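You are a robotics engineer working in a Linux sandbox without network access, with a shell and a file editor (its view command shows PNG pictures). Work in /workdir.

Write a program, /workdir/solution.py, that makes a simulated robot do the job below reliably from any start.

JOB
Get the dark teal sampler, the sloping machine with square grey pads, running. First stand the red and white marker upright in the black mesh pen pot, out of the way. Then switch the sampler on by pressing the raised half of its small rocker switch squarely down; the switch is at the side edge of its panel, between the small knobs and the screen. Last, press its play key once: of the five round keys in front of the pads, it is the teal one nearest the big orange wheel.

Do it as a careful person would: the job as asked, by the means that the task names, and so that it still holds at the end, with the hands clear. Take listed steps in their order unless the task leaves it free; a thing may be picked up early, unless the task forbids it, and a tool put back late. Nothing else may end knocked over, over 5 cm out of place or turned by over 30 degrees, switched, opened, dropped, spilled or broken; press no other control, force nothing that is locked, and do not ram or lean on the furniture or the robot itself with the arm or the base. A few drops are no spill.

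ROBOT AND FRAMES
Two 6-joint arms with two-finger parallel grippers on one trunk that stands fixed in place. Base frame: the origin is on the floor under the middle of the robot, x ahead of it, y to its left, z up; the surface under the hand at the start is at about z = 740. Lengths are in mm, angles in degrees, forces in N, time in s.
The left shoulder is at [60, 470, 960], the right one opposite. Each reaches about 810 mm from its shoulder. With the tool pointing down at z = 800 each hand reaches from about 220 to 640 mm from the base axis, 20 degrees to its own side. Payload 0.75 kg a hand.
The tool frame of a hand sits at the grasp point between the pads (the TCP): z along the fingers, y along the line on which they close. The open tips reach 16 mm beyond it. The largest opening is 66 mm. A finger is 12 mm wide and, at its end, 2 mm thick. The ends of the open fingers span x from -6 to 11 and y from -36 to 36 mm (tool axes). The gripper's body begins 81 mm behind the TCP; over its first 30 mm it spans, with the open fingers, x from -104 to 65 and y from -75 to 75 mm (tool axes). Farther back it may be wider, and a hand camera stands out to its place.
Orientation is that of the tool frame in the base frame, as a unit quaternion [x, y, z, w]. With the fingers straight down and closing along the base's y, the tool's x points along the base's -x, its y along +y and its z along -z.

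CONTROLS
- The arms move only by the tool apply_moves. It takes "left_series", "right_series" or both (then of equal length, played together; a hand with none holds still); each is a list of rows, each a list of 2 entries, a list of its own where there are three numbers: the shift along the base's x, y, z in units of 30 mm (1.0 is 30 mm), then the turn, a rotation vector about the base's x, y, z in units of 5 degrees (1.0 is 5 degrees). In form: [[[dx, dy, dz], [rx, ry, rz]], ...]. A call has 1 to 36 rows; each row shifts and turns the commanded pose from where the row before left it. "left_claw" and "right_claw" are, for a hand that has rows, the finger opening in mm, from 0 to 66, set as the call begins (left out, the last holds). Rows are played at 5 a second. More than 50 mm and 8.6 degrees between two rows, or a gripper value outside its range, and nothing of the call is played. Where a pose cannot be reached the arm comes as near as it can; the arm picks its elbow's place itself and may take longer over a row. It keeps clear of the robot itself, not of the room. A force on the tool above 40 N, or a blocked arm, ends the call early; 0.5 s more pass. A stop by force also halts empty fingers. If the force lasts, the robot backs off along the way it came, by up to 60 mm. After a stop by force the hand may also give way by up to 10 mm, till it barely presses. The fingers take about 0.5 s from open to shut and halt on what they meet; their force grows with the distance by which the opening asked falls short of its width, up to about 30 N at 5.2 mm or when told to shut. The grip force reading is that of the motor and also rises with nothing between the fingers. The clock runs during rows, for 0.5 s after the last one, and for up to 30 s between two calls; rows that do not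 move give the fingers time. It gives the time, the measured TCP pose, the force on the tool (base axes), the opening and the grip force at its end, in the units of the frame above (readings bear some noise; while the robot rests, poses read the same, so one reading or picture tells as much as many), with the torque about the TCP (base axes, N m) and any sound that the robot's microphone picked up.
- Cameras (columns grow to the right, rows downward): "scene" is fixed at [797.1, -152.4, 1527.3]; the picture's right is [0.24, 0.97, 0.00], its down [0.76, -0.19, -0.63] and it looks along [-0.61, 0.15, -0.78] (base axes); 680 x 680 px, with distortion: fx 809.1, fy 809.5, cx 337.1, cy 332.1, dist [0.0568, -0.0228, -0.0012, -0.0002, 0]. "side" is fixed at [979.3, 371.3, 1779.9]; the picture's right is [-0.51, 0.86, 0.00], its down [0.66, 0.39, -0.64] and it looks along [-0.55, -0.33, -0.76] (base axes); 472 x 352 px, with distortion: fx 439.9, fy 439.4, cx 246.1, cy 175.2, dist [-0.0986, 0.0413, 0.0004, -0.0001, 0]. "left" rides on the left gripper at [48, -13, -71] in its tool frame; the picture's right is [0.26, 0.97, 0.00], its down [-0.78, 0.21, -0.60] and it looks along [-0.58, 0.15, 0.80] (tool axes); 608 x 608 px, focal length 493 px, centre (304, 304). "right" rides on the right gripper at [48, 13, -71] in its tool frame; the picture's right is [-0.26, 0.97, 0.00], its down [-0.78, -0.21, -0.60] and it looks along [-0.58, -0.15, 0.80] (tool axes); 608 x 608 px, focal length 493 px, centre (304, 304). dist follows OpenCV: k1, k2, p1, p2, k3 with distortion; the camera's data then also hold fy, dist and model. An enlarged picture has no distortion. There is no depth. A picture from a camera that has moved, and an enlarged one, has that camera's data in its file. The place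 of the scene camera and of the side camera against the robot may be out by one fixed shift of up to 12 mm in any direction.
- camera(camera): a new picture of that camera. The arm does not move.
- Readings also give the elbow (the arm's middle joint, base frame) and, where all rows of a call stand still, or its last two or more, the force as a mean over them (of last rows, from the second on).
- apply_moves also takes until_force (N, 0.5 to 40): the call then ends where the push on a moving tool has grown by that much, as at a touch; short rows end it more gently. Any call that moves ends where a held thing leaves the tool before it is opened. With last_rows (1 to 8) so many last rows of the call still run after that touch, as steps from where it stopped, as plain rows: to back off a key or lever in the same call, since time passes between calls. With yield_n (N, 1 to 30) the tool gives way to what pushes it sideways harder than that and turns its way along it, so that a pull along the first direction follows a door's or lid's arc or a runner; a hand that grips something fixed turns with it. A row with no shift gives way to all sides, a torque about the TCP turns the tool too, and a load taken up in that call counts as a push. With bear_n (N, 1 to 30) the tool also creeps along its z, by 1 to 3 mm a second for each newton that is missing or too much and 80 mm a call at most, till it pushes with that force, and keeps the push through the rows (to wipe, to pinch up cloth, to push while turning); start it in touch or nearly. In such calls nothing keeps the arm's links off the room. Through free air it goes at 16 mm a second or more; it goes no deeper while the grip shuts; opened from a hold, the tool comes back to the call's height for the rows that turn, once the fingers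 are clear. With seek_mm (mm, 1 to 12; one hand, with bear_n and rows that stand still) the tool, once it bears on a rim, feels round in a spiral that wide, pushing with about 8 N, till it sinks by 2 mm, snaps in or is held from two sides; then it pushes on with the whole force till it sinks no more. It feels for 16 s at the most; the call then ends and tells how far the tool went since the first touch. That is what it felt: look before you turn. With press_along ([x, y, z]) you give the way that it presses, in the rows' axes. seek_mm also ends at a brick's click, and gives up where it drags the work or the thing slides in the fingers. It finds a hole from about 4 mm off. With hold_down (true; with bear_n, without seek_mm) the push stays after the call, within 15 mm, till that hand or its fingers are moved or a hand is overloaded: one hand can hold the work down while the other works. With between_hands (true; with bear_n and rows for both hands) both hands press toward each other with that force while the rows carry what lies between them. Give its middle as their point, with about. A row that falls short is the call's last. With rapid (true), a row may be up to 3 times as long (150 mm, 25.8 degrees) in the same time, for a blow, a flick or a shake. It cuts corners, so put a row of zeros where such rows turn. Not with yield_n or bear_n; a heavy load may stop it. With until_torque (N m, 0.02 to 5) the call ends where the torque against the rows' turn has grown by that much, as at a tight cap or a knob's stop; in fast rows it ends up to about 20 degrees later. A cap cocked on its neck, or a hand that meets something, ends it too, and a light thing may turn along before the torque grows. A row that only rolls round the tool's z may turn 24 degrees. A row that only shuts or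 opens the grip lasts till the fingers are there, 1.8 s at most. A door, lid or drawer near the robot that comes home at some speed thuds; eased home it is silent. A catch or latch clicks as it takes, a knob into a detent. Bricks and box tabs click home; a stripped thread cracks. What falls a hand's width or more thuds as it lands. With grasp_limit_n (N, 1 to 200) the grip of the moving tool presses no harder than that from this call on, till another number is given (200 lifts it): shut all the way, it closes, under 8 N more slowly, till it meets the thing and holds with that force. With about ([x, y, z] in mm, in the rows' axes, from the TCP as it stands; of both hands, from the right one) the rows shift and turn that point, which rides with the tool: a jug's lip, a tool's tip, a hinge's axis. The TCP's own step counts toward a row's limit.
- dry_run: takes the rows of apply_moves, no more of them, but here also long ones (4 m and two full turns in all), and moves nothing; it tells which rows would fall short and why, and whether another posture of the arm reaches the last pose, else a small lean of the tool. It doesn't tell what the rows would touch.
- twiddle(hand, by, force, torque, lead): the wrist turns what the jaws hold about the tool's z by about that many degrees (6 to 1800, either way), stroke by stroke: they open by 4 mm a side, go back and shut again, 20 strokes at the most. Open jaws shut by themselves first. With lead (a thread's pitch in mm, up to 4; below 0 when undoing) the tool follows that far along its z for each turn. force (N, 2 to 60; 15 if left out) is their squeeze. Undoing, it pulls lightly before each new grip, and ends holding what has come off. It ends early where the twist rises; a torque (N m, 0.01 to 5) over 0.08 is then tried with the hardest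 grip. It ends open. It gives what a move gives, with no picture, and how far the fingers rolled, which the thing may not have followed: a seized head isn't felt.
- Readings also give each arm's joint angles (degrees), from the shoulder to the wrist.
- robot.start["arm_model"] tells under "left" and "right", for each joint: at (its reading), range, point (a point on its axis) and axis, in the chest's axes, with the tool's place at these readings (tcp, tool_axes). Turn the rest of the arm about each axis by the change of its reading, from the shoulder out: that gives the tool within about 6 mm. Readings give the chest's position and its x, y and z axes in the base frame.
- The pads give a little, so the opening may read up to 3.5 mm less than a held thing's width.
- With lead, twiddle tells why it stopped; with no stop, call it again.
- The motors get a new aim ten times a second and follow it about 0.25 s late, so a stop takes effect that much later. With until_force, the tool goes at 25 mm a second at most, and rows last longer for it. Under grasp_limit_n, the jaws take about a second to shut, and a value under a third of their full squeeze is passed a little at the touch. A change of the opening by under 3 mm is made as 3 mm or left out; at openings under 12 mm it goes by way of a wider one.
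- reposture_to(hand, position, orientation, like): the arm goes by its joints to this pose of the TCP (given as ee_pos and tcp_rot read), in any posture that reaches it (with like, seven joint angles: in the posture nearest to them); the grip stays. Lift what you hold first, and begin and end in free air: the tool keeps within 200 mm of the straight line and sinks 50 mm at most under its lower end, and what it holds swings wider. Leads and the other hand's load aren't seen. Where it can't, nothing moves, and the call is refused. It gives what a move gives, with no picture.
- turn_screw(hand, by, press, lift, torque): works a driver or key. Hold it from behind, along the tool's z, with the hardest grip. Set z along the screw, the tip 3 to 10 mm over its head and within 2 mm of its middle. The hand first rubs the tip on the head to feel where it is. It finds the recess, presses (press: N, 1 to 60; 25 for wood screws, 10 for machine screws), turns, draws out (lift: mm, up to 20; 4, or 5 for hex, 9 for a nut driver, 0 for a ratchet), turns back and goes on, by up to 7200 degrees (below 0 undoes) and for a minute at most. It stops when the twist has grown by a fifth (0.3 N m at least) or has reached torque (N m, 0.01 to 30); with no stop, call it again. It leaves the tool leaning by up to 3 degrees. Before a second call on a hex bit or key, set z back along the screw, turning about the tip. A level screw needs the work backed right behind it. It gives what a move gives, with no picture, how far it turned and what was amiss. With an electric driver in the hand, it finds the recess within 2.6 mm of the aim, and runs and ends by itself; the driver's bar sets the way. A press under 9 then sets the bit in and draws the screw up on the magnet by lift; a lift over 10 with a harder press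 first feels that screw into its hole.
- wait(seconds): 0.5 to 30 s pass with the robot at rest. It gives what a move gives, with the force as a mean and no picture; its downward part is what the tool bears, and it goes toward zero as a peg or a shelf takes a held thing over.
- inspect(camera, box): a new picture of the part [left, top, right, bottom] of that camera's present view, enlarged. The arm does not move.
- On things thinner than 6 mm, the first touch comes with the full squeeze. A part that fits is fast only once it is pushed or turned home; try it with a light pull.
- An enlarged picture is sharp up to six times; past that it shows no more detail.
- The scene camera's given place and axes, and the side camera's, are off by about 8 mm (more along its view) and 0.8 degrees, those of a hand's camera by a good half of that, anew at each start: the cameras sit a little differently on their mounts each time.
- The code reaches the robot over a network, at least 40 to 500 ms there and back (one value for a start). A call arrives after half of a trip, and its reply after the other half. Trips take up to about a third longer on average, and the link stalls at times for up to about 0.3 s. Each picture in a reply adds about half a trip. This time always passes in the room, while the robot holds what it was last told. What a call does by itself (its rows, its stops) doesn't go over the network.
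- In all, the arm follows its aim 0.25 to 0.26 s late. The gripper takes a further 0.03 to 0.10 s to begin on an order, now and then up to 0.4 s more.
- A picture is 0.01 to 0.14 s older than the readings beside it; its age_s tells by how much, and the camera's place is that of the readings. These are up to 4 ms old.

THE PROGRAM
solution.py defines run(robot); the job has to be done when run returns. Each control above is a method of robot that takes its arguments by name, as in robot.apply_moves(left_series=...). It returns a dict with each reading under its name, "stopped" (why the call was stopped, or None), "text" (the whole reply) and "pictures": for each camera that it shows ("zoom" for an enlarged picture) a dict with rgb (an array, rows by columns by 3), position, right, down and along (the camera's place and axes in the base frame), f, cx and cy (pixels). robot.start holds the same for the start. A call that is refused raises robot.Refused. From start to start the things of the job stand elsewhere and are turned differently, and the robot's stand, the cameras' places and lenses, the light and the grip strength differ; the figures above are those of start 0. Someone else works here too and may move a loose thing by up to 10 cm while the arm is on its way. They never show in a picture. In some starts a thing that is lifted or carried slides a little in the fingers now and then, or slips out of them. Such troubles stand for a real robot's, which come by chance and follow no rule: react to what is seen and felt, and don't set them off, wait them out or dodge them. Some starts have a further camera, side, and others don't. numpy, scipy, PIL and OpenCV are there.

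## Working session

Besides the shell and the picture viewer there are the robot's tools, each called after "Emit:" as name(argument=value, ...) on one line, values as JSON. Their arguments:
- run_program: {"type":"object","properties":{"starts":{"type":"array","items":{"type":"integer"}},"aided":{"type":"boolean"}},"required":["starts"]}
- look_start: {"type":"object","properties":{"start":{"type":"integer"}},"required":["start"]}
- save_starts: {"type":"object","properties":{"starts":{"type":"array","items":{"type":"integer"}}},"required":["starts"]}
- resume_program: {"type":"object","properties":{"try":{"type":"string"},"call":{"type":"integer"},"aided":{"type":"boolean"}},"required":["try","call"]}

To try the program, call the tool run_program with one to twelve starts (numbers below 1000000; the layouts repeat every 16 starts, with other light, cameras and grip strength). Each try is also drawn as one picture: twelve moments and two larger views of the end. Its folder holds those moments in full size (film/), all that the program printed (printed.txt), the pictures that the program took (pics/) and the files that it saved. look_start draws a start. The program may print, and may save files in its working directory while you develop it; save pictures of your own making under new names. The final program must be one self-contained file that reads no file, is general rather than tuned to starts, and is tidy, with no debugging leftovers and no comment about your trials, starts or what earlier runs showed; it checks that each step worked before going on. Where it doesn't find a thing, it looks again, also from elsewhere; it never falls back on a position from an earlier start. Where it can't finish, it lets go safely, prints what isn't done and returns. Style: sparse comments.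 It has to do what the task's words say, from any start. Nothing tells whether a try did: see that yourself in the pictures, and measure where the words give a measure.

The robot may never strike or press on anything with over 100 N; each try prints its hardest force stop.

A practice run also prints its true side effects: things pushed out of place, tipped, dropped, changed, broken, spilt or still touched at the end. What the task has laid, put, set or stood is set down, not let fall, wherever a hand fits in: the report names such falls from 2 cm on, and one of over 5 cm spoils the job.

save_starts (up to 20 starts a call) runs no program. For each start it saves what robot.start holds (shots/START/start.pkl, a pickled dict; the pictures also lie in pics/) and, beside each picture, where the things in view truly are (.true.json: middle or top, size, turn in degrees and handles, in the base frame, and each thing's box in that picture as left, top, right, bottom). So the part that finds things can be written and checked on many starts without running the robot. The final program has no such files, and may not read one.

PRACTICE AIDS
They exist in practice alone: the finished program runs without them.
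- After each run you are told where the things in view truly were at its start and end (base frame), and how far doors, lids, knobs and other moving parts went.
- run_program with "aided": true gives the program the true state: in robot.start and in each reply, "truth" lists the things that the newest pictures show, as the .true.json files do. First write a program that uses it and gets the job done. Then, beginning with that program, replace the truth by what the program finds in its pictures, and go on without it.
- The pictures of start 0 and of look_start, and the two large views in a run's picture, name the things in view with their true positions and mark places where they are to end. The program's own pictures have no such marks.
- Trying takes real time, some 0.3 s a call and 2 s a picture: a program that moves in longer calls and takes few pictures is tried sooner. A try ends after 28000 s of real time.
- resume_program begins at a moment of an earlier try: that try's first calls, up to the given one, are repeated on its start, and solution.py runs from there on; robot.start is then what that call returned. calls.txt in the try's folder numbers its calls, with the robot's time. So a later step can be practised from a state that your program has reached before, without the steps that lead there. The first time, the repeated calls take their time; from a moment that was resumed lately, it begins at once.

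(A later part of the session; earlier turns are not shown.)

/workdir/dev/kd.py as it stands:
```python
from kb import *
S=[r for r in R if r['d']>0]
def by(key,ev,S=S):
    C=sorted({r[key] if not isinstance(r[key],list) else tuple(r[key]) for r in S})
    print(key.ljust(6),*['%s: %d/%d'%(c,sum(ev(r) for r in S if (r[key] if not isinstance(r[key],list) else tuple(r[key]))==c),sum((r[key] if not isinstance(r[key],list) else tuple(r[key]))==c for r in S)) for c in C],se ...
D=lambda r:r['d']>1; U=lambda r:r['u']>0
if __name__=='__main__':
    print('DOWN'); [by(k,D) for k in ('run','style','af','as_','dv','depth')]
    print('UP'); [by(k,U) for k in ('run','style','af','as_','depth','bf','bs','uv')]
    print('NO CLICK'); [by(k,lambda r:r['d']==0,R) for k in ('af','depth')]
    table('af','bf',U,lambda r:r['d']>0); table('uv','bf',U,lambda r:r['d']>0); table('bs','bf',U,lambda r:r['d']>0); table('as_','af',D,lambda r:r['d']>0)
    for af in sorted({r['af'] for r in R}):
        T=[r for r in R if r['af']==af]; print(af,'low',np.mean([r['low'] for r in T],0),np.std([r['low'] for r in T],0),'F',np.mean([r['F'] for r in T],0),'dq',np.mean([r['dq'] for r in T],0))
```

```bash
cd /workdir; cat src/45_plans.py src/50_job.py
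```

```text
# ---------------------------------------------------------------- plans

def hand_gap(arm, q):
    position, axes = arm.pose(q)
    return arm.desk.room(position + HAND @ axes.T)


def strain(q):
    """The cost of a nearly straight elbow or wrist."""
    return max(50 - q[2] / DEG, 0) + 0.35 * max(36 - q[4] / DEG, 0)


def grasps(ends):
    """Cost, position and axes of grasps, best near the cap's end with the fingers slanting along the marker."""
    tips = both_fingers(FINGER_TIP, 2 * MARKER_RADIUS) - [3, 0, 0]
    found = []
    for top, from_end, slant, lean in product((1, 0), (24, 60), (28, 21, 14, 7, 0), (0, 7, -7, 14, -14, 21, -21)):
        down = unit((ends[1 - top] - ends[top]) * [1, 1, 0])
        axes = rot(down * lean * DEG) @ frame(np.sin(slant * DEG) * down - np.cos(slant * DEG) * UP, -down)
        depth = (MARKER_RADIUS - 1 + (tips @ axes[2]).min()) / axes[2, 2]
        cost = 0.4 * abs(21 - slant) + 0.06 * lean ** 2 + 15 * (1 - top) + 4 * (from_end - 24)
        found.append((cost, ends[top] + from_end * down - axes @ [3, 0, depth], axes))
    return sorted(found, key=lambda grasp: grasp[0])


def reach_cost(arm, position, axes):
    """How awkward it is to go down to a grasp; infinite where it cannot be done."""
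    postures = [arm.solve(position - back * axes[:, 2], axes) for back in (0, 60)]
    if any(q is None or arm.clearance(q, AJAR) < 3 for q in postures):
        return np.inf
    gap = min(hand_gap(arm, q) for q in postures)
    return 0.25 * max(24 - gap, 0) ** 2 + strain(postures[0]) if gap > 6 else np.inf


def stand_plan(arm, held, near=None):
    """Cost, spot on the pot's floor and tool axes to stand the held marker there.

    Where the hand would pass too low over the desk, the marker leans away from it, close to the pot's wall.
    """
    top, foot = sorted(held, key=np.linalg.norm)
    down = unit(foot - top)
    lean = np.clip(22 * DEG - np.arctan2(down[2], -down[0]), 0, 15 * DEG)
    aside = np.interp(lean / DEG, (3, 7, 15), (0, 12, 0))
    best = np.inf, None, None
    for ahead in heading(np.arange(0, 360, 10) * DEG):
        across, spot = np.cross(UP, ahead), arm.desk.pot + POT_FLOOR * UP + aside * ahead
        axes = rot(across * lean) @ frame(-UP, across) @ frame(down, np.array([0.0, -1, 0])).T
        postures = [arm.solve(spot - axes @ foot + shift, axes) for shift in (0, 125 * UP, 20 * UP - 60 * axes[:, 2])]
        if any(q is None or arm.clearance(q, AJAR, both_fingers(FINGER_TIP, AJAR)) < 2 for q in postures):
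            continue
        cost = 1.2 * lean / DEG + max(30 - min(hand_gap(arm, q) for q in postures), 0)
        cost += sum(3 * abs(q[3]) + strain(q) for q in postures[:2])
        cost += 0 if near is None else 20 * np.abs(postures[1] - near).max()
        best = min(best, (cost, spot, axes), key=lambda plan: plan[0])
    return best


def pick_plan(arm, ends):
    """Cost, position and axes of the best grasp; one that calls for a second grasp is the last resort."""
    best, standing = (np.inf, None, None), {}
    for cost, position, axes in grasps(ends):
        if cost >= best[0]:
            break
        cost += reach_cost(arm, position, axes)
        if cost < best[0]:
            held = (ends - position) @ axes
            hold = round(abs(held[1, 2] - held[0, 2]) / 5), round(np.abs(held[:, 0]).max() / 30)
            if hold not in standing:
                standing[hold] = min(stand_plan(arm, held)[0], 250)
            best = min(best, (cost + standing[hold], position, axes), key=lambda plan: plan[0])
    return best


def lay_plan(arm, near, headings):
    """Cost, position and axes that lay the held marker on an open spot near a place, far from the desk's edge."""
    best = np.inf, None, None
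    for x, y, ahead in product(range(-30, 121, 30), range(-90, 91, 30), heading(headings)):
        axes = frame(ahead, -UP) @ frame(arm.load[-1] - arm.load[0], UP).T
        position = [near[0] + x, near[1] + y, arm.desk.table + MARKER_RADIUS + 2] - axes @ arm.load.mean(0)
        marker = position + arm.load @ axes.T
        cost = 0.15 * np.hypot(x, y) + max(STAND_FRONT + 140 - marker[:, 0].min(), 0)
        cost -= 2 * arm.desk.room(marker + 40 * UP)
        if cost < best[0]:
            postures = [arm.solve(position + height * UP, axes) for height in (0, 25, POT_HEIGHT + 25)]
            if all(q is not None and arm.clearance(q, AJAR, arm.load) > 6 for q in postures):
                cost += 8 * np.abs(postures[1] - arm.posture).max() + 4 * max(25 - arm.gap(postures[1]), 0)
                best = min(best, (cost + strain(postures[2]), position, axes), key=lambda plan: plan[0])
    return best


def touching_point(axes, normal, finger):
    """The point of one open finger's tip that meets a surface first."""
    middle = (FINGER_TIP.mean(0) + [0, WIDE / 2, 0]) * [1, finger, 1]
    return middle + np.clip(-normal @ axes / 0.25, -1, 1) * [4.8, 1.1, 0]


def press_plan(arm, point, styles):
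    """Cost, tool axes and touching point for a press with one open finger, the other standing clear."""
    normal, target = arm.desk.axes[:, 2], arm.desk.on_panel(point)
    best = np.inf, None, None
    square = frame(-normal, (arm.shoulder - target) * [1, 1, 0])
    for (cost, tilt, lean), swing, finger in product(styles, range(-84, 85, 12), (1, -1)):
        cost += 0.03 * abs(swing)
        if cost >= best[0]:
            continue
        axes = rot(swing * DEG * normal) @ square @ rot(np.array([finger * lean, -tilt, 0]) * DEG)
        tip = touching_point(axes, normal, finger)
        postures = [arm.solve(target + height * normal - axes @ tip, axes) for height in (-3, 50)]
        if all(q is not None for q in postures):
            gap = arm.clearance(postures[0], WIDE, (FINGER_TIP + [0, WIDE / 2, 0]) * [1, -finger, 1])
            if gap > 3:
                cost += 1.5 * max(10 - gap, 0) + strain(postures[0])
                best = min(best, (cost, axes, tip), key=lambda plan: plan[0])
    return best


# ---------------------------------------------------------------- the job

class Job:
    def __init__(self, robot):
        self.robot, self.desk = robot, Desk()
        self.arms = [Arm(robot, side, self.desk) for side in ("left", "right")]
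        self.fixed = [name for name in robot.start["pictures"] if name not in ("left", "right")]
        self.first_views = [View(robot.start["pictures"][name]) for name in self.fixed + ["right", "left"]]
        self.marker = None

    def overview(self):
        """The fixed cameras' views with both arms out of the way."""
        for arm in self.arms:
            arm.park()
        return [View(self.robot.camera(camera=name)["pictures"][name]) for name in self.fixed]

    def lookouts(self):
        """Ever more views of the desk: from the fixed cameras, then from each hand high above it."""
        yield from self.overview()
        for arm in self.arms:
            for x, y in ((340, 230), (340, 0), (480, -60), (480, 200), (340, -200), (380, 440)):
                self.make_way(arm)
                view = arm.look_at(np.array([x, y * np.sign(arm.shoulder[1]), self.desk.table]), 400)
                if view:
                    yield view

    def make_way(self, arm):
        for other in self.arms:
            if other is not arm:
                other.park()

    def find_sampler(self):
        for view in chain(self.first_views, self.lookouts()):
            found = find_panel(view, TABLE_GUESS)
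            if found:
                axes, sight = view.axes @ found[0], view.axes @ found[1]
                origin = view.position + sight * (TABLE_GUESS + PANEL_HEIGHT - view.position[2]) / sight[2]
                self.desk.set_sampler(origin, np.arctan2(axes[1, 0], axes[0, 0]))
                return
        raise Unfinished("the sampler was not found")

    def refit(self):
        """Fit the errors of both arms and the sampler's pose to all sightings."""
        arms = [arm for arm in self.arms if arm.sightings]

        def misfits(x):
            parts = [arm.misfits(errors, x[:3], x[3]) for arm, errors in zip(arms, x[4:].reshape(-1, 12))]
            return np.r_[np.concatenate(parts), (x[2] - PANEL_HEIGHT - TABLE_GUESS) / 10]

        guess = np.concatenate([self.desk.origin, [self.desk.yaw]] + [arm.errors for arm in arms])
        scale = np.concatenate([[10, 10, 10, DEG]] + [arm.ERROR_SPREAD for arm in arms])
        x = least_squares(misfits, guess, x_scale=scale, loss="soft_l1", f_scale=2, max_nfev=40).x
        self.desk.set_sampler(x[:3], x[3])
        for arm, errors in zip(arms, x[4:].reshape(-1, 12)):
            arm.errors = errors

    def sight_panel(self, arm, view):
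        """Add a hand's view of the panel to the calibration, if it shows the panel where it can be."""
        found = view and find_panel(view, self.desk.table)
        if found:
            turn, shift, middle = found
            if np.linalg.norm(view.position + view.axes @ (turn @ middle + shift) - self.desk.on_panel(middle)) < 110:
                arm.sightings.append((arm.read, *found))
                self.refit()

    def calibrate(self, arm):
        tried = []
        while len(arm.sightings) < 4:
            if len(tried) > 9:
                raise Unfinished(f"the {arm.side} camera does not get the sampler's panel in view")
            self.sight_panel(arm, arm.look_at(self.desk.on_panel(PANEL_MIDDLE), 290, tried))
            tried.append(arm.posture)
        for x, y in product((330, 390), (0, -120, -240, 120)):
            view = arm.look_at(np.array([x, y, self.desk.table]), 220)
            if view and arm.mark_fingers(view):
                self.refit()
                return
        raise Unfinished(f"the {arm.side} camera does not make out its fingertips")

    def choose(self, cost, what):
        """The arm that does something at the least cost, made ready for it."""
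        def total(arm):
            if arm.finger_marks:
                return cost(arm)
            return cost(arm) + 10 if arm.viewpoints(self.desk.on_panel(PANEL_MIDDLE), 290) else np.inf

        while True:
            least, arm = min(((total(arm), arm) for arm in self.arms), key=lambda pair: pair[0])
            if least == np.inf:
                raise Unfinished(f"neither hand can get at {what}")
            self.make_way(arm)
            if arm.finger_marks:
                return arm
            self.calibrate(arm)

    def nearest(self, *places):
        return self.choose(lambda arm: np.linalg.norm(places - arm.shoulder, axis=1).sum() / 10, "the sampler")

    def seek(self, find, hints, *others):
        """Go to one hinted place after another till a hand's camera finds the thing there."""
        for hint in hints:
            arm, tried = self.nearest(hint, *others), []
            for distance in (270, 370):
                view = arm.look_at(hint, distance, tried)
                found = find(view, hint) if view else None
                if found is not None:
                    return found
                tried.append(arm.posture)
        return None

    def pot_hints(self, views):
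        for view in views:
            place, score = find_pot(view, self.desk.table)
            if score > 0.4:
                yield place

    def marker_hints(self, views):
        for view in views:
            ends = find_marker(view, self.desk.table)
            if ends is not None and np.hypot(*ends.mean(0)[:2]) < REACH:
                yield ends.mean(0)

    def survey(self):
        """Rough places of the sampler, the glass, the pot and the marker."""
        self.find_sampler()
        views = self.overview()
        self.desk.glasses = [glass for view in views for glass in find_glasses(view, self.desk.table)]
        self.desk.pot = next(self.pot_hints(chain(views, self.first_views, self.lookouts())), None)
        self.marker = next(self.marker_hints(chain(views, self.first_views, self.lookouts())), None)
        if self.desk.pot is None or self.marker is None:
            raise Unfinished("the pot or the marker was not found")

    def locate_pot(self):
        def find(view, hint):
            place, score = find_pot(view, self.desk.table, hint, 130)
            return place if score > 0.5 else None

        hints = (place + POT_HEIGHT / 2 * UP for place in chain([self.desk.pot], self.pot_hints(self.lookouts())))
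        pot = self.seek(find, hints, self.marker)
        if pot is None:
            raise Unfinished("the pot was not found")
        self.desk.pot = pot

    def locate_marker(self):
        return self.seek(lambda view, hint: find_marker(view, self.desk.table),
                         chain([self.marker], self.marker_hints(self.lookouts())), self.desk.pot)

    def pick(self, arm, ends):
        """Take the marker, following what the camera sees on the way down."""
        _, position, axes = pick_plan(arm, ends)
        arm.claw = AJAR
        arm.travel(arm.solve(position - 60 * axes[:, 2], axes))

        def follow_marker(slack):
            nonlocal ends, position
            seen, match = fit_marker(arm.look(), ends, UP)
            if match < 0.3 or np.linalg.norm(seen - ends, axis=1).max() > slack:
                raise Lost
            held_end = np.linalg.norm(ends - position, axis=1).argmin()
            position, ends = position + (seen - ends)[held_end] * [1, 1, 0], seen

        try:
            follow_marker(12)
            arm.settle(position - 22 * axes[:, 2], axes, (2.5, 4), axes[:, 2])
            follow_marker(12)
            arm.line(position, axes, 8, free=False)
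            follow_marker(7)
            arm.grip(0)
            if not 12 < arm.opening < 24:
                raise Lost
        except Lost:
            arm.grip(AJAR)
            arm.line(position - 60 * axes[:, 2], axes, free=False)
            raise
        at, turned = arm.pose()
        arm.load = np.linspace(*(ends - at) @ turned, 8)

    def lift(self, arm):
        """Carry the marker low from the desk's edge to an open spot, and raise it there past the pot's rim."""
        at, turned = arm.pose()
        arm.line(at + 25 * UP, turned, 10, free=False)
        along = turned @ (arm.load[-1] - arm.load[0])
        _, position, axes = lay_plan(arm, self.marker, np.arctan2(along[1], along[0]) + np.array([0, -30, 30]) * DEG)
        if position is not None:
            at, turned = position, axes
            arm.travel(arm.solve(at + 25 * UP, turned))
        arm.line(at + (POT_HEIGHT + 25) * UP, turned, free=False)

    def measure_hold(self, arm, view):
        """The ends of the held marker in the tool frame, as the camera shows them now."""
        (position, axes), pads = arm.pose(), np.array([3, 0, 8])
        held = arm.load[[0, -1]] - pads
        slid = [(held + shift * unit(held[1] - held[0])) @ rot([0, -swing * DEG, 0]) + np.outer(aside, [0, 1, 0])
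                for swing, shift, *aside in product(range(-16, 41, 2), range(-8, 9, 4), (-2, 0, 2), (-2, 0, 2))]
        ends, match = fit_marker(view, position + (pads + held) @ axes.T, axes[:, 1], position + (pads + slid) @ axes.T)
        if match > 0.4:
            arm.load = np.linspace(*(ends - position) @ axes, 8)
        return arm.load[[0, -1]]

    def pot_stays(self, arm, view):
        """Look down past the held marker at the pot, and from elsewhere if it does not show in its place."""
        pot, posture, (position, axes) = self.desk.pot, arm.posture, arm.pose()
        view.hide(marker_parts(position + arm.load[[0, -1]] @ axes.T))
        seen, score = find_pot(view, self.desk.table, pot, 130)
        if score < 0.28 or np.linalg.norm(seen - pot) > 9:
            self.locate_pot()
            if np.linalg.norm(self.desk.pot - pot) > 7:
                return False
            arm.travel(posture)
        return True

    def hover(self, arm):
        """Bring the held marker upright over the pot; gives its spot and the tool's axes, or None if it cannot."""
        near, held = None, arm.load[[0, -1]]
        for _ in range(5):
            _, spot, axes = stand_plan(arm, held, near)
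            if spot is None:
                return None
            near = arm.solve(spot + 125 * UP - axes @ max(held, key=np.linalg.norm), axes)
            arm.travel(near)
            view = arm.look()
            before, held = held, self.measure_hold(arm, view)
            if self.pot_stays(arm, view) and np.linalg.norm(held - before, axis=1).max() < 7:
                return spot, axes
        return None

    def stand(self, arm, spot, axes):
        """Lower the held marker onto the pot's floor and let go."""
        position = spot - axes @ max(arm.load, key=np.linalg.norm)
        for height in (105, 25):
            arm.settle(position + height * UP, axes, (5, 6))
        foot = max(self.measure_hold(arm, arm.look()), key=np.linalg.norm)
        position[2] = spot[2] + 1 - axes[2] @ foot
        arm.line(position, axes, 6, free=False)
        arm.release()
        arm.line(position + 20 * UP - 60 * axes[:, 2], axes, free=False)

    def lay_down(self, arm):
        _, position, axes = lay_plan(arm, self.marker, np.arange(0, 360, 45) * DEG)
        if position is None:
            raise Unfinished("there is no room to lay the marker down")
        self.marker = position + axes @ arm.load.mean(0)
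        arm.travel(arm.solve(position + 70 * UP, axes))
        arm.settle(position + 20 * UP, axes, (5, 4))
        arm.line(position, axes, 6, free=False)
        arm.release()
        arm.line(position + 70 * UP, axes, free=False)

    def marker_stands(self):
        arm, views, tried = self.nearest(self.desk.pot, self.marker), [], []
        for _ in range(3):
            view = arm.look_at(self.desk.pot + POT_HEIGHT * UP, 250, tried)
            if view is None:
                break
            pot, score = find_pot(view, self.desk.table, self.desk.pot, 130)
            if score > 0.45:
                self.desk.pot = pot
            if any(stands_in_pot([view, other], self.desk.pot) for other in views):
                return True
            views.append(view)
            tried.append(arm.posture)
        return False

    def stow_marker(self):
        self.locate_pot()
        for _ in range(8):
            ends = self.locate_marker()
            if ends is None:
                if self.marker_stands():
                    return
                raise Unfinished("the marker was not found")
            self.marker = ends.mean(0)
            arm = self.choose(lambda arm: pick_plan(arm, ends)[0], "the marker")
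            try:
                self.pick(arm, ends)
            except Lost:
                continue
            try:
                self.lift(arm)
                plan = self.hover(arm)
                if plan is None:
                    self.lay_down(arm)
                    continue
                self.stand(arm, *plan)
            except Lost:
                self.marker = arm.pose()[0] * [1, 1, 0] + self.desk.table * UP
            if self.marker_stands():
                return
        raise Unfinished("the marker would not stay in the hand")

    def press(self, what, point, styles, depth):
        """One push along the panel's normal, to that depth under the point; tells the arm that did it."""
        arm = self.choose(lambda arm: 3 * press_plan(arm, point, styles)[0], what)
        _, axes, tip = press_plan(arm, point, styles)
        normal, touch = self.desk.axes[:, 2], self.desk.on_panel(point) - axes @ tip
        arm.claw = WIDE
        arm.clicks = 0
        arm.poise(touch, axes, normal)
        at, turned = arm.pose()
        arm.follow(arm.straight(at - ((at - touch) @ normal + depth) * normal, turned, 1), free=False)
        arm.line(at + ((arm.pose()[0] - at) @ normal + 23) * normal, turned, 6, free=False)
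        arm.line(touch + 50 * normal, axes, free=False)
        return arm

    def screen_lit(self, arm):
        tried = []
        for _ in range(2):
            view = arm.look_at(self.desk.on_panel(SCREEN_SIGHT), 330, tried)
            if view and screen_glow(view, self.desk) > 0.4:
                return True
            tried.append(arm.posture)
        return False

    def switch_on(self):
        for depth in (7, 9, 11, 11):
            if self.screen_lit(self.press("the switch", ROCKER, ROCKER_STYLES, depth)):
                return
        raise Unfinished("the screen stays dark")

    def play(self):
        for depth in (5, 7.5, 10, 10):
            clicks = self.press("the play key", PLAY_KEY, KEY_STYLES, depth).clicks
            if clicks:
                print("The play key clicked", "once." if clicks == 1 else f"{clicks} times in one push.")
                return
        raise Unfinished("the key does not click")

    def withdraw(self):
        for arm in self.arms:
            try:
                if len(arm.load):
                    self.lay_down(arm)
                arm.park()
            except (Unfinished, Lost, self.robot.Refused) as trouble:
                print(f"The {arm.side} hand is not withdrawn:", trouble)


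def run(robot):
    job = Job(robot)
    steps = [("the marker is not in the pot", job.stow_marker), ("the sampler is not switched on", job.switch_on),
             ("the play key is not pressed", job.play)]
    try:
        job.survey()
        while steps:
            steps[0][1]()
            steps.pop(0)
        print("Done: the marker stands in the pot, the sampler is on and its play key was pressed.")
    except (Unfinished, robot.Refused) as trouble:
        print(f"Stopped, as {trouble}:", ", ".join(text for text, _ in steps))
    job.withdraw()
```

```bash
cd /workdir; cat src/20_panel.py src/30_things.py; cat dev/spy.py dev/kb.py
```

```text
# ---------------------------------------------------------------- the sampler's panel

def bright_blobs(view):
    """Column, row and radius of each bright, convex patch that holds over several thresholds."""
    tone = cv2.GaussianBlur(view.tone, (0, 0), 0.8)
    found = []
    for level in np.arange(np.percentile(tone, 5), tone.max(), 0.07):
        for line in cv2.findContours((tone > level).astype(np.uint8), cv2.RETR_LIST, cv2.CHAIN_APPROX_NONE)[0]:
            if not 12 <= len(line) <= 700 or cv2.contourArea(line, True) > -14:
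                continue
            m = cv2.moments(line)
            area = m["m00"]
            ellipse = 4 * np.pi * np.sqrt(max(m["mu20"] * m["mu02"] - m["mu11"] ** 2, 0)) / area
            whole = line.min() > 0 and (line[:, 0].max(0) < np.array(tone.shape[::-1]) - 1).all()
            if whole and area > 0.9 * ellipse and area > 0.88 * cv2.contourArea(cv2.convexHull(line)):
                found.append((m["m10"] / area, m["m01"] / area, np.sqrt(area / np.pi) + 0.5))
    found, blobs = np.array(found).reshape(-1, 3), []
    while len(found):
        same = (np.hypot(*(found - found[-1])[:, :2].T) < 0.6 * found[:, 2]) & (found[:, 2] < 2.2 * found[-1, 2] + 2)
        if same.sum() >= 3:
            blobs.append(np.median(found[same], 0))
        found = found[~same]
    return np.array(blobs).reshape(-1, 3)


def panel_guesses(view, blobs, height):
    """Rough poses of the panel from pairs of blobs, with the controls that each one explains."""
    rays = view.rays(blobs[:, :2])
    steep = np.maximum(-rays[:, 2], 0.05)
    reach = (view.position[2] - height) / steep
    seen = (view.position + rays * reach[:, None]) @ [1, 1j, 0]
    radius = blobs[:, 2] * reach / view.f * (rays @ view.axes[:, 2]) ** 1.5 / np.sqrt(steep)
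    size = CONTROLS[:, 2] * np.where(CONTROLS[:, 3] < CONTROLS[:, 2], 1.19, 1.08)
    alike = (np.abs(np.log(radius[:, None] / size)) < 0.33) & (steep[:, None] > 0.2)
    known = CONTROLS[:, :2] @ [1, 1j]
    i, j = np.nonzero(np.triu(np.abs(np.abs(seen[:, None] - seen) - 70) < 40))
    a, b = np.nonzero(np.abs(np.abs(known[:, None] - known) - 65) < 35)
    scale = (seen[j] - seen[i])[:, None] / (known[b] - known[a])
    m, n = np.nonzero(alike[i][:, a] & alike[j][:, b] & (np.abs(np.log(np.abs(scale))) < 0.2))
    scale, middle, place = scale[m, n], (known[a] + known[b])[n] / 2, (seen[i] + seen[j])[m] / 2
    origin = place - scale * middle
    expected = scale[:, None] * known + origin[:, None]
    gap, nearest = cKDTree(np.c_[seen.real, seen.imag]).query(np.stack([expected.real, expected.imag], -1))
    slack = 5 + 0.07 * np.abs(known - middle[:, None])
    votes = alike[nearest, np.arange(len(known))] * np.clip(1 - (gap / slack) ** 2, 0, 1)
    order = np.argsort(-votes.sum(1))
    for _ in range(25):
        if not len(order):
            return
        h = order[0]
        order = order[(np.abs(origin[order] - origin[h]) > 15) | (np.abs(scale[order] - scale[h]) > 0.15)]
        turn = view.axes.T @ panel_axes(np.angle(scale[h]))
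        spot = ([place[h].real, place[h].imag, height] - view.position) @ view.axes / abs(scale[h])
        yield turn, spot - turn @ [middle[h].real, middle[h].imag, 3], votes[h] > 0.2, nearest[h], alike


def match_panel(view, height):
    """The pose of the panel in the camera's axes that puts the most controls on blobs."""
    blobs = bright_blobs(view)
    if len(blobs) < 8:
        return None
    tree, best, most = cKDTree(blobs[:, :2]), None, 7
    for guess, shift, used, nearest, alike in panel_guesses(view, blobs, height):
        turn = guess
        for slack in (7, 5, 4, 3, 2.2):
            if used.sum() < 5:
                break
            _, spin, shift = cv2.solvePnP(CONTROL_CENTRES[used], blobs[nearest[used], :2].copy(), view.lens, view.dist,
                                          rotvec(turn).reshape(3, 1), shift.reshape(3, 1).copy(), True)
            turn, shift = rot(spin), shift.ravel()
            local = CONTROL_CENTRES @ turn.T + shift
            gap, nearest = tree.query(np.nan_to_num(view.pixels(local), nan=-1e4))
            used = (gap * np.abs(local[:, 2]) / view.f < slack) & alike[nearest, np.arange(len(local))]
        if used.sum() > most and used[LANDMARKS].sum() > 4 and np.linalg.norm(rotvec(turn @ guess.T)) < 0.3:
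            best, most = (turn, shift), used.sum()
    return best


def edge_steps(image, uv, normal, reach):
    """Offset and height of the steepest fall in brightness along each normal, within reach."""
    along = np.linspace(-1, 1, 41) * np.reshape(reach, (-1, 1)) + np.zeros((len(uv), 1))
    across = normal[:, None, ::-1] * [1.5, -1.5]
    fall = np.nan_to_num(sum(
        sign * sample(image, uv[:, None] + (along - 1.2 * sign)[..., None] * normal[:, None] + k * across)
        for sign in (1, -1) for k in (-1, 0, 1)) / 3)
    rows, peak = np.arange(len(uv)), fall[:, 1:-1].argmax(1) + 1
    before, top, after = (fall[rows, peak + k] for k in (-1, 0, 1))
    between = np.clip(0.5 * (before - after) / np.minimum(before - 2 * top + after, -1e-6), -1, 1)
    return along[rows, peak] + between * reach / 20, np.where((top >= before) & (top >= after), top, 0)


def fit_panel(view, turn, shift):
    """The pose fitted to the outlines of the controls, and the middle of those that were seen."""
    ring = heading(np.arange(24) * np.pi / 12 + 0.13)
    half, corner, foot, top = CONTROLS[:, 2:6].T[..., None]
    points = CONTROL_CENTRES[:, None] + (half - corner)[..., None] * np.sign(ring) + corner[..., None] * ring
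    points[..., 2] = np.where(((-turn.T @ shift - points) * ring).sum(-1) > 0, foot, top)
    points, tangents = points.reshape(-1, 3), np.tile(np.cross(UP, ring), (len(CONTROLS), 1))
    for reach in (2.5, 1.8, 1.2, 1.2):
        local = points @ turn.T + shift
        uv = view.pixels(local)
        normal = unit(view.pixels(local + 0.1 * tangents @ turn.T) - uv)[:, ::-1] * [-1, 1]
        span = np.clip(reach * view.f / np.maximum(local[:, 2], 1), 2.5, 30)
        offset, height = edge_steps(view.tone, uv, normal, span)
        good = height.reshape(len(CONTROLS), -1) > 0.12
        seen = good.mean(1) > 0.45
        if seen.sum() < 8:
            return None
        good = (good & seen[:, None]).ravel()
        edge, normal, span = (uv + offset[:, None] * normal)[good], normal[good], span[good]
        for _ in range(4):
            local = points[good] @ turn.T + shift
            misfit = ((view.pixels(local) - edge) * normal).sum(1)
            slope = np.c_[normal, -(normal * local[:, :2]).sum(1) / local[:, 2]] * view.f / local[:, 2:]
            slope = np.c_[np.cross(local, slope), slope]
            weighted = slope.T / (1 + (misfit / (0.3 * span)) ** 2)
            step = np.nan_to_num(-np.linalg.solve(weighted @ slope + 1e-6 * np.eye(6), weighted @ misfit))
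            turn, shift = rot(step[:3]) @ turn, rot(step[:3]) @ shift + step[3:]
    if not np.median(np.abs(misfit) / span) < 0.2:
        return None
    return turn, shift, CONTROL_CENTRES[seen].mean(0)


def find_panel(view, table):
    pose = match_panel(view, table + PANEL_HEIGHT - 6)
    return pose and fit_panel(view, *pose)


# ---------------------------------------------------------------- loose things

def table_grid(step, z):
    x, y = np.meshgrid(np.arange(130, 760, step), np.arange(-650, 650, step), indexing="ij")
    return np.stack([x, y, np.full(x.shape, z)], -1).astype(float)


def patches(view, mask, z, step, least):
    """The mask's connected patches as points on a level plane, of at least that area."""
    grid = table_grid(step, z)
    flat = (view.at(mask, grid) > 0.5).astype(np.uint8)
    flat = cv2.morphologyEx(flat, cv2.MORPH_CLOSE, np.ones((4, 4), np.uint8), anchor=(1, 1))
    count, labels, stats, _ = cv2.connectedComponentsWithStats(flat)
    return [grid[labels == i] for i in range(1, count) if stats[i, 4] * step ** 2 >= least]


def find_marker(view, table):
    """Tail end and cap end of the marker where it lies whole in view, else None."""
    reds = [p for p in patches(view, view.red(), table + MARKER_RADIUS, 1.5, 50) if len(p) < 1100]
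    best, best_misfit = None, np.inf
    for cap, tail in product(reds, reds):
        apart = cap.mean(0) - tail.mean(0)
        if len(cap) < max(1.3 * len(tail), 180) or not 85 < np.linalg.norm(apart) < 128:
            continue
        axis = unit(apart)
        across = np.cross(UP, axis)
        top, collar = np.percentile(cap @ axis, (99, 1))
        bottom = np.percentile(tail @ axis, 2)
        centre = cap.mean(0) + axis * ((top + bottom) / 2 - cap.mean(0) @ axis)
        barrel = view.at(view.colour, centre + np.arange(-45, 10, 4)[:, None] * axis)
        lid = view.at(view.colour, cap)
        white = np.nan_to_num(barrel[:, 1] / np.nanmedian(lid[:, 1])) > 1.7
        misfit = max(abs(top - bottom - MARKER_LENGTH) / 20, abs(top - collar - 48) / 16,
                     abs(np.std(cap @ across) - 5.5) / 4)
        if white.mean() > 0.7 and misfit < min(1, best_misfit):
            best, best_misfit = centre + np.outer([-0.5, 0.5], MARKER_LENGTH * axis), misfit
    return best


def marker_parts(ends):
    """Points on the outlines of the tail, the barrel and the cap of a marker with these ends."""
    axis = unit(ends[1] - ends[0])
    ring = heading(np.arange(20) * np.pi / 10) @ frame(axis, np.eye(3)[np.abs(axis).argmin()]).T
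    return [np.concatenate([ends.mean(0) + s * axis + r * ring for s, r in part]) for part in MARKER_PARTS]


def draw_marker(view, ends):
    """For each pixel, what a marker with these ends would show there: nothing, tail, barrel or cap as 0 to 3."""
    image = np.zeros_like(view.hidden)
    far_to_near = 1 if (view.position - ends.mean(0)) @ (ends[1] - ends[0]) > 0 else -1
    for part, points in list(enumerate(marker_parts(ends), 1))[::far_to_near]:
        view.fill(image, points, part)
    return image.ravel()


def fit_marker(view, ends, backed, others=()):
    """The ends fitted to the picture, hardly moving in the backed direction, and the match from -1 to 1.

    Tail and cap count alike, but glare may wash out the one that shows smaller. Other first guesses may be given.
    """
    axis = unit(ends[1] - ends[0])
    ways = np.array([axis, unit(np.cross(backed, axis)), backed])
    moves = np.array([np.outer(share, ways[i]).ravel() for share, i in
                      (((1, 1), 0), ((1, 0), 1), ((0, 1), 1), ((1, 0), 2), ((0, 1), 2))])
    spread = np.array([6, 6, 6, 1.5, 1.5])
    red = np.maximum(2 * view.red(0.21) - 1, np.float32(0.7) * view.hidden - 1).ravel()
    areas = np.bincount(draw_marker(view, ends), minlength=4).clip(300)
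    tail, cap = (red.clip(-0.2), red) if areas[1] < areas[3] else (red, red.clip(-0.2))
    evidence = np.array([0 * red, tail, -red.clip(0), cap])

    def moved(x):
        new = ends + (x @ moves).reshape(2, 3)
        return new.mean(0) + np.outer([-0.5, 0.5], MARKER_LENGTH * unit(new[1] - new[0]))

    def match(x):
        image = draw_marker(view, moved(x))
        pixels = np.flatnonzero(image > 0)
        parts = image[pixels]
        return (np.bincount(parts, evidence[parts, pixels], 4) / np.bincount(parts, None, 4).clip(areas)).sum() / 2

    def cost(x):
        return 0.03 * np.log1p((x / spread) ** 2).sum() - match(x)

    def refine(x):
        for size in (0.6, 0.25):
            simplex = x + size * np.r_[np.zeros((1, 5)), np.diag(spread)]
            x = minimize(cost, x, method="Nelder-Mead", options=dict(initial_simplex=simplex, xatol=0.2, fatol=2e-3)).x
        return x

    guesses = (np.array([ends, *others]) - ends).reshape(-1, 6) @ np.linalg.pinv(moves)
    best = min(map(refine, sorted(guesses, key=cost)[:3]), key=cost)
    return moved(best), match(best)


def find_glasses(view, table):
    """Places of all yellow patches that could be a glass of juice."""
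    return [patch.mean(0) for patch in patches(view, view.yellow(), table + 45, 3, 2500) if len(patch) < 1600]


def pot_score(view, places):
    """How much a dark rim over a dark base, with see-through mesh between, shows at each place."""
    def share(contrast, low, high):
        seen = np.isfinite(contrast).sum(1).clip(16)
        return (np.nansum(contrast.clip(low, high), 1) / seen / high).clip(0)

    tone, ring = view.shown(), heading(np.arange(28) * np.pi / 14)
    inner, wire, outer = (view.at(tone, places[:, None] + (POT_HEIGHT - 1.5) * UP + r * ring) for r in (33, 38.5, 44))
    base, around = (view.at(tone, places[:, None] + 3 * UP + r * ring) for r in (27, 44))
    edge, mesh = share(outer - wire, -0.3, 0.4), share(np.minimum(inner, outer) - wire, 0, 0.25)
    return np.cbrt(edge * mesh * share(around - base, -0.3, 0.5))


def find_pot(view, table, near=0 * UP, within=REACH):
    """Foot of the pot's axis and the score of that place."""
    places = table_grid(4, table).reshape(-1, 3)
    places = places[np.linalg.norm((places - near)[:, :2], axis=1) < within]
    places = places[view.at(view.tone, places) < np.percentile(view.tone, 85) - 0.3]
    if not len(places):
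        return None, 0.0
    rough = places[np.argsort(-pot_score(view, places))[:40]]
    fine = np.array([(x, y, 0) for x, y in product(range(-3, 4), repeat=2)])
    places = (rough[:, None] + fine).reshape(-1, 3)
    score = pot_score(view, places)
    return places[score.argmax()], float(score.max())


def stands_in_pot(views, pot):
    """Whether all views agree on a red end at the marker's height over the pot."""
    spots = pot + np.array([(x, y, 0) for x, y in product(range(-60, 61, 2), repeat=2) if np.hypot(x, y) < 60])
    reds = [view.red() for view in views]
    areas = [4 * np.all([view.at(red, spots + height * UP) > 0.5 for view, red in zip(views, reds)], 0).sum()
             for height in POT_FLOOR + MARKER_LENGTH - np.arange(3, 20, 4)]
    return max(areas) > 90


def screen_glow(view, desk):
    """How much brighter the sampler's screen is than its grey pads; 0 where either is out of sight."""
    screen, pads = (view.at(view.shown(), desk.on_panel(points)) for points in (SCREEN, PADS))
    if min(np.isfinite(screen).mean(), np.isfinite(pads).mean()) < 0.3:
        return 0.0
    return np.nanmedian(screen) - np.nanmedian(pads)


import pickle as _pickle, time as _time, traceback as _tb
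np.set_printoptions(suppress=True, precision=1, linewidth=200)
class Spy:
    echo = False
    def __init__(s, robot):
        s._r = robot; s.start = robot.start; s.Refused = robot.Refused; s.log = []; s.clock = 0; s.last = robot.start
        s._keep('start', {}, robot.start)
    def _keep(s, name, args, d):
        e = dict(d)
        if 'pictures' in e:
            e['pictures'] = {c: dict(p, rgb=cv2.imencode('.png', np.asarray(p['rgb']))[1]) for c, p in e['pictures'].items()}
        s.log.append((name, args, e))
        if 'clock' in d: s.clock = d['clock']
        if 'left_ee_pos' in d: s.last = d
        if 'truth' in d: s.truth = d['truth']
    def __getattr__(s, name):
        f = getattr(s._r, name)
        def g(**args):
            d = f(**args); s._keep(name, args, d)
            if name == 'apply_moves':
                extra = [l for l in d['text'].split('\n') if not l.startswith(('left', 'right', 'chest', 'clock', 'stops so far'))]
                if extra: say('reply', [x[:130] for x in extra])
            return d
        return g
    def save(s): _pickle.dump(s.log, open('log.pkl', 'wb'))
SPY = None
NOTES = []
def say(*a):
    NOTES.append(' '.join(str(x) for x in ('#%d' % len(SPY.log), 't=%.0f' % SPY.clock) + a))
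    if getattr(SPY, 'echo', False): print(NOTES[-1])
def wrap(cls, name, after):
    f = getattr(cls, name)
    def g(self, *a, **k):
        r = f(self, *a, **k); after(self, r, *a, **k); return r
    setattr(cls, name, g)
def _refit(j, r):
    for a in j.arms:
        if a.sightings:
            m = a.misfits(a.errors, j.desk.origin, j.desk.yaw); n = 6 * len(a.sightings)
            say('fit', a.side, len(a.sightings), 'dq', a.errors[:6] / DEG, 'mnt', a.errors[6:9] / DEG, a.errors[9:], 'org', j.desk.origin, '%.1f' % (j.desk.yaw / DEG),
                'res', np.abs(m[-n:]).reshape(-1, 6).max(1), 'fing %.2f' % (np.sqrt((m[12:-n] ** 2).mean()) if a.finger_marks else -1))
wrap(Job, 'refit', _refit)
wrap(Job, 'sight_panel', lambda j, r, a, v: say('sightings', a.side, len(a.sightings)))
wrap(Arm, 'mark_fingers', lambda a, r, v: say('fingers', a.side, a.finger_marks and len(a.finger_marks[0])))
wrap(Arm, 'line', lambda a, r, p, R, *x, **k: say('line', a.side[0], p, 'miss', a.pose()[0] - p, rotvec(a.pose()[1] @ R.T) / DEG, 'F', SPY.last[a.side + '_force'], 'op', a.opening, 'el %.0f' % (a.posture[2] / DEG)))
wrap(Arm, 'travel', lambda a, r, q, *x, **k: say('travel', a.side[0], q / DEG, 'at', a.pose()[0], 'miss', a.pose()[0] - a.pose(q)[0], 'band', (a.lag[:, 1] / DEG * 10).round(), 'bias', (a.lag[:, 0] / DEG * 10).round()))
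wrap(Arm, 'anchor', lambda a, r: say('anchor', a.side, a.anchored, 'aim-read', (a.aim - a.read) / DEG * 10))
def wrapf(name, after):
    f = globals()[name]
    def g(*a, **k):
        r = f(*a, **k); after(r, *a, **k); return r
    globals()[name] = g
def tr():
    T = {t['name']: t for t in getattr(SPY, 'truth', []) if 'centre' in t}
    return ' '.join('%s %s/%d' % (n[0], np.array(T[n]['centre']).round(), T[n]['yaw']) for n in ('marker pen', 'pen pot') if n in T)
def _look(a, v):
    SPY.log[-1][2]['snap'] = dict(pos=v.position, axes=v.axes, pose=a.pose(), table=a.desk.table, pot=a.desk.pot, load=a.load, opening=a.opening, side=a.side, origin=a.desk.origin, yaw=a.desk.yaw)
wrap(Arm, 'look', _look)
wrapf('press_plan', lambda r, a, p, s: say('press plan', a.side, '%.0f' % r[0], r[1] is not None and (r[1][:, 2] @ a.desk.axes * 100).round(), r[2]))
wrapf('pick_plan', lambda r, a, e: say('pick plan', a.side, '%.0f' % r[0], r[1], r[1] is not None and 'held %s lean %.0f' % (((e - r[1]) @ r[2]).ravel().round(), np.arcsin(r[2][2, 1]) / DEG)))
wrapf('fit_marker', lambda r, v, e, b, *x: say('MARK', '%.2f' % r[1], r[0].mean(0), 'ax', (unit(r[0][1] - r[0][0]) * 100).round(), 'moved', np.linalg.norm(r[0] - e, axis=1), tr()))
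wrapf('find_marker', lambda r, v, t: say('find_marker', r is not None and r.mean(0), tr()))
wrapf('find_pot', lambda r, *a: say('find_pot', r[0], '%.2f' % r[1], tr()))
wrapf('stands_in_pot', lambda r, *a: say('STANDS', r, tr()))
wrap(Job, 'measure_hold', lambda j, r, a, v: say('HOLD', r.ravel().round(), a.opening))
wrapf('screen_glow', lambda r, *a: say('GLOW %.2f' % r))
wrap(Job, 'pot_stays', lambda j, r, a, v: say('POTSTAYS', r))
wrap(Job, 'lay_down', lambda j, r, a: (say('LAID'), print('laid down')))
wrap(Job, 'press', lambda j, r, w, p, s, d: (say('CLICKS', r.side, d, r.clicks), print('press', r.side[0], d, 'clicks', r.clicks)))
Lost.__init__ = lambda s: (say('LOST', _tb.extract_stack()[-2].name), print('lost in', _tb.extract_stack()[-2].name))[0]
def _fol(a, r, path, free=True):
    if r: print('stop:', r[:70], 'elbow %.0f' % (a.posture[2] / DEG))
    SPY.log[-1][2]['arm'] = dict(side=a.side, aim=a.aim.copy(), read=a.read.copy(), sense=a.sense.copy(), stopped=r, free=free)
wrap(Arm, 'follow', _fol)
_run = run
def run(robot):
    global SPY
    SPY = robot if isinstance(robot, Spy) else Spy(robot)
    t0 = _time.process_time()
    try:
        _run(SPY)
    except Exception:
        print(_tb.format_exc()); say(_tb.format_exc())
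    finally:
        print('calls', len(SPY.log), 'pics', sum(n in ('camera', 'inspect') for n, a, e in SPY.log), 'cpu %.0f' % (_time.process_time() - t0))
        if not getattr(SPY, 'echo', False):
            SPY.save(); open('notes.txt', 'w').write('\n'.join(NOTES) + '\n')
import sys,json,glob,collections,numpy as np
np.set_printoptions(suppress=True,precision=1,linewidth=200)
R=[dict(r,run=f.split('/')[-2]) for p in sys.argv[1:] for f in sorted(glob.glob(f'/workdir/runs/{p}*/res.json')) for r in json.load(open(f))]
def table(rows,cols,ev,ok=lambda r:True):
    C=sorted({str(r[cols]) for r in R})
    print(' '*18,*[c.ljust(13) for c in C],'all')
    for k in sorted({str(r[rows]) for r in R})+['all']:
        o=[]
        for c in C+['all']:
            S=[r for r in R if k in('all',str(r[rows])) and c in('all',str(r[cols])) and ok(r)]
            o.append(('%d/%d'%(sum(map(ev,S)),len(S))).ljust(13))
        print(k.ljust(18),*o)
if __name__=='__main__':
    print('DOWN doubles'); table('run','down',lambda r:r['d']>1,lambda r:r['d']>0)
    print('UP extra'); table('run','up',lambda r:r['u']>0,lambda r:r['d']>0)
    print('no click',sum(r['d']==0 for r in R),'stops',sum(r['st'] for r in R),sum(r['st2'] for r in R),len(R))
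    for run in sorted({r['run'] for r in R}):
        S=[r for r in R if r['run']==run]
        print(run,'slide',np.mean([np.subtract(r['low'],r['off']) for r in S],0),'sd',np.std([np.subtract(r['low'],r['off']) for r in S],0),'low',np.mean([r['low'] for r in S],0),'F',np.mean([r['F'] for r in S],0),'dq',np.mean([r['dq'] for r in S],0),'noclick',sum(r['d']==0 for r in S))
```

```bash
cd /workdir/dev; python3 -c "
import sys; sys.argv=['x','040']
from kd import *
for run in sorted({r['run'] for r in R}):
    T=[r for r in R if r['run']==run and r['up']==['sh',70]]
    print(run,len(T),'st2',sum(r['st2'] for r in T),'noclick',sum(r['d']==0 for r in R if r['run']==run),'end',np.mean([r['end'] for r in T],0),np.std([r['end'] for r in T],0),'dq2',np.mean([r['dq2'] for r in T],0),'F',np.mean([r['F'] for r in T],0), 'low',np.mean([r['low'] for r in T],0))
by('af',lambda r:r['d']==0,R)
"; ls /workdir/runs/038_start*; cat /workdir/runs/038_start*/printed.txt | head -60
```

```text
040_start0 28 st2 0 noclick 0 end [14.9 -3.4 46.7] [2.9 2.1 2.1] dq2 [ 0.1 -5.6  0.2 -1.1 -0.2  0.6] F [ 2.4 -0.7  8.9] low [ 0.2 -0.6 -1.4]
040_start1 22 st2 0 noclick 0 end [13.8 -2.8 42.7] [2.8 1.9 1.5] dq2 [ 0.1 -4.8  0.3 -0.3 -0.3  0. ] F [ 2.1 -0.8  9.4] low [-0.2 -0.6 -1.7]
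040_start7 26 st2 0 noclick 0 end [19.2 -2.  50.8] [3.  1.5 2.6] dq2 [ 0.1 -5.2 -0.7 -1.2  0.4  0.7] F [ 3.  -1.4  9.3] low [ 0.9  0.4 -1. ]
040_start9 23 st2 0 noclick 3 end [13.1 -1.1 42.4] [2.7 1.8 2.7] dq2 [ 0.1 -4.4  0.1 -0.7  0.3  0.1] F [0.6 0.4 8.3] low [ 0.  -0.7 -1.7]
af      -0.3: 2/333  -0.15: 1/348
/workdir/runs/038_start0:
calls.txt
film
film.png
log.pkl
notes.txt
pics
printed.txt
res.json
solution.py

/workdir/runs/038_start1:
calls.txt
film
film.png
log.pkl
notes.txt
pics
printed.txt
res.json
solution.py

/workdir/runs/038_start106:
calls.txt
film
film.png
log.pkl
notes.txt
pics
printed.txt
res.json
solution.py

/workdir/runs/038_start4:
calls.txt
film
film.png
log.pkl
notes.txt
pics
printed.txt
res.json
solution.py

/workdir/runs/038_start7:
calls.txt
film
film.png
log.pkl
notes.txt
pics
printed.txt
res.json
solution.py

/workdir/runs/038_start9:
calls.txt
film
film.png
log.pkl
notes.txt
pics
printed.txt
res.json
solution.py
calls 2 pics 0 cpu 12
Traceback (most recent call last):
  File "solution.py", line 1426, in run
    _run(SPY)
    ~~~~^^^^^
  File "solution.py", line 1300, in run
    arm.poise(touch0, axes, n)
    ~~~~~~~~~^^^^^^^^^^^^^^^^^
  File "solution.py", line 719, in poise
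    raise Unfinished(f"the {self.side} hand does not get into place")
<run_path>.Unfinished: the right hand does not get into place

calls 25 pics 1 cpu 11
calls 5 pics 0 cpu 13
stop: stopped in row 14 (right hand): the force on the tool passed its limit elbow 146
calls 2 pics 0 cpu 14
stop: stopped in row 2 (right hand): the force on the tool passed its limit  elbow 92
stop: stopped in row 2 (right hand): the force on the tool passed its limit  elbow 94
calls 2 pics 0 cpu 13
calls 2 pics 0 cpu 12
```

```bash
cd /workdir; for d in runs/038_start*; do if grep -q Traceback $d/printed.txt; then echo $d; grep -v "^ \|^Trace" $d/notes.txt | tail -32 | cut -c1-220; fi; done; echo; grep -l "press plan" runs/03[0-7]*/notes.txt | wc -l
```

```text
runs/038_start1
#2 t=1607 line r [ 527.  -170.3  887. ] miss [0.8 1.7 1.2] [-0.2 -0.3  0.3] F [-1.9, 0.9, -8.6] op 66.0 el 85
#2 t=1607 press plan right 4 [ 30.  45. -84.] [  8.1 -35.2  15.4]
#3 t=1616 travel r [  42.2   38.3   46.3  -25.8   80.9 -144.1] at [ 549.  -151.  1002.4] miss [ 2.3 -6.8 -9.8] band [10. 10.  1.  7.  1.  1.] bias [-25. -99. 102.  20.   6. -79.]
#6 t=1628 travel r [ 23.   31.6  85.4  39.9  46.6 -44.3] at [ 501.8 -180.5  883.1] miss [-25.3 -10.7  -3.7] band [11. 14.  1.  8.  1.  1.] bias [-32. -61.  70.  32.  14. -89.]
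#7 t=1630 line r [ 528.7 -169.1  869.9] miss [-14.   -9.6  -6.3] [-0.8  1.6 -3.3] F [-16.0, -5.4, 2.4] op 66.0 el 91
#8 t=1632 line r [ 530.  -168.5  856. ] miss [-6.1 -6.9 -8.7] [-0.7  1.1 -2.5] F [-15.7, -6.5, 3.1] op 66.0 el 89
#9 t=1633 line r [ 530.9 -168.   845.1] miss [ 1.8 -1.6 -2. ] [-0.2  0.2 -1.2] F [-16.5, -6.9, 3.4] op 66.0 el 86
#10 t=1635 travel r [ 23.   31.6  85.4  39.9  46.6 -44.3] at [ 527.6 -173.   883.7] miss [ 0.5 -3.2 -3.1] band [11. 16. 13.  5.  6.  4.] bias [ -32.  -35.   32.   42.   35. -105.]
#11 t=1636 line r [ 528.7 -169.1  869.9] miss [ 4.8 -0.7  1.6] [ 0.7 -0.8 -1. ] F [-16.3, -5.3, 2.2] op 66.0 el 86
#12 t=1638 line r [ 530.  -168.5  856. ] miss [-4.1 10.2  0.6] [ 0.2 -0.4  0.9] F [-11.3, -5.6, 3.3] op 66.0 el 86
#13 t=1639 line r [ 530.9 -168.   845.1] miss [-4.5 -3.4 -3.7] [-0.   0.7 -0.3] F [3.2, 1.8, 6.6] op 66.0 el 87
#14 t=1641 travel r [ 23.   31.6  85.4  39.9  46.6 -44.3] at [ 521.  -163.7  884.6] miss [-6.2  6.2 -2.3] band [11. 17. 13.  1.  3.  2.] bias [ -31.  -34.   31.   36.   42. -102.]
#15 t=1643 line r [ 528.7 -169.1  869.9] miss [-7.2 -2.9 -9.2] [-0.6  1.5  0. ] F [3.8, 2.2, 5.2] op 66.0 el 87
#16 t=1644 line r [ 530.  -168.5  856. ] miss [ 0.6 -0.4  0.1] [-0.  -0.1  0.2] F [-15.4, -6.1, 4.3] op 66.0 el 86
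#17 t=1645 line r [ 530.9 -168.   845.1] miss [-6.4  0.3 -4.2] [-0.3  0.9 -0.1] F [3.8, 0.1, 5.4] op 66.0 el 87
#18 t=1647 travel r [ 23.   31.6  85.4  39.9  46.6 -44.3] at [ 526.3 -170.   885.6] miss [-0.9 -0.1 -1.3] band [10. 17. 13.  1.  3.  3.] bias [ -31.  -34.   31.   36.   41. -104.]
#19 t=1649 line r [ 528.7 -169.1  869.9] miss [-5.6 -2.3 -6.7] [-0.3  1.1 -0.1] F [2.6, 2.2, 5.2] op 66.0 el 87
#20 t=1650 line r [ 530.  -168.5  856. ] miss [ 1.1 -0.5 -0.3] [-0.2 -0.  -0.1] F [-15.7, -8.0, 3.2] op 66.0 el 86
#21 t=1652 line r [ 530.9 -168.   845.1] miss [-9.1 -2.7 -7.4] [-0.5  1.5 -0.1] F [3.2, 0.7, 5.7] op 66.0 el 88
#22 t=1653 travel r [ 23.   31.6  85.4  39.9  46.6 -44.3] at [ 526.2 -171.   885.7] miss [-0.9 -1.1 -1.2] band [11. 17. 13.  1.  3.  2.] bias [ -31.  -33.   32.   38.   41. -109.]
#23 t=1655 line r [ 528.7 -169.1  869.9] miss [-5.9 -2.1 -6.9] [-0.4  0.9  0. ] F [3.6, 1.2, 5.6] op 66.0 el 87
#24 t=1656 line r [ 530.  -168.5  856. ] miss [ 0.2 -0.2 -0.7] [0.2 0.  0.1] F [-11.0, -4.8, 4.1] op 66.0 el 86
#25 t=1658 line r [ 530.9 -168.   845.1] miss [-2.   4.8  1.3] [ 0.2 -0.2  0.4] F [1.2, -0.3, 6.3] op 66.0 el 86
#25 t=1658 Traceback (most recent call last):
<run_path>.Unfinished: the right hand does not get into place


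21
```

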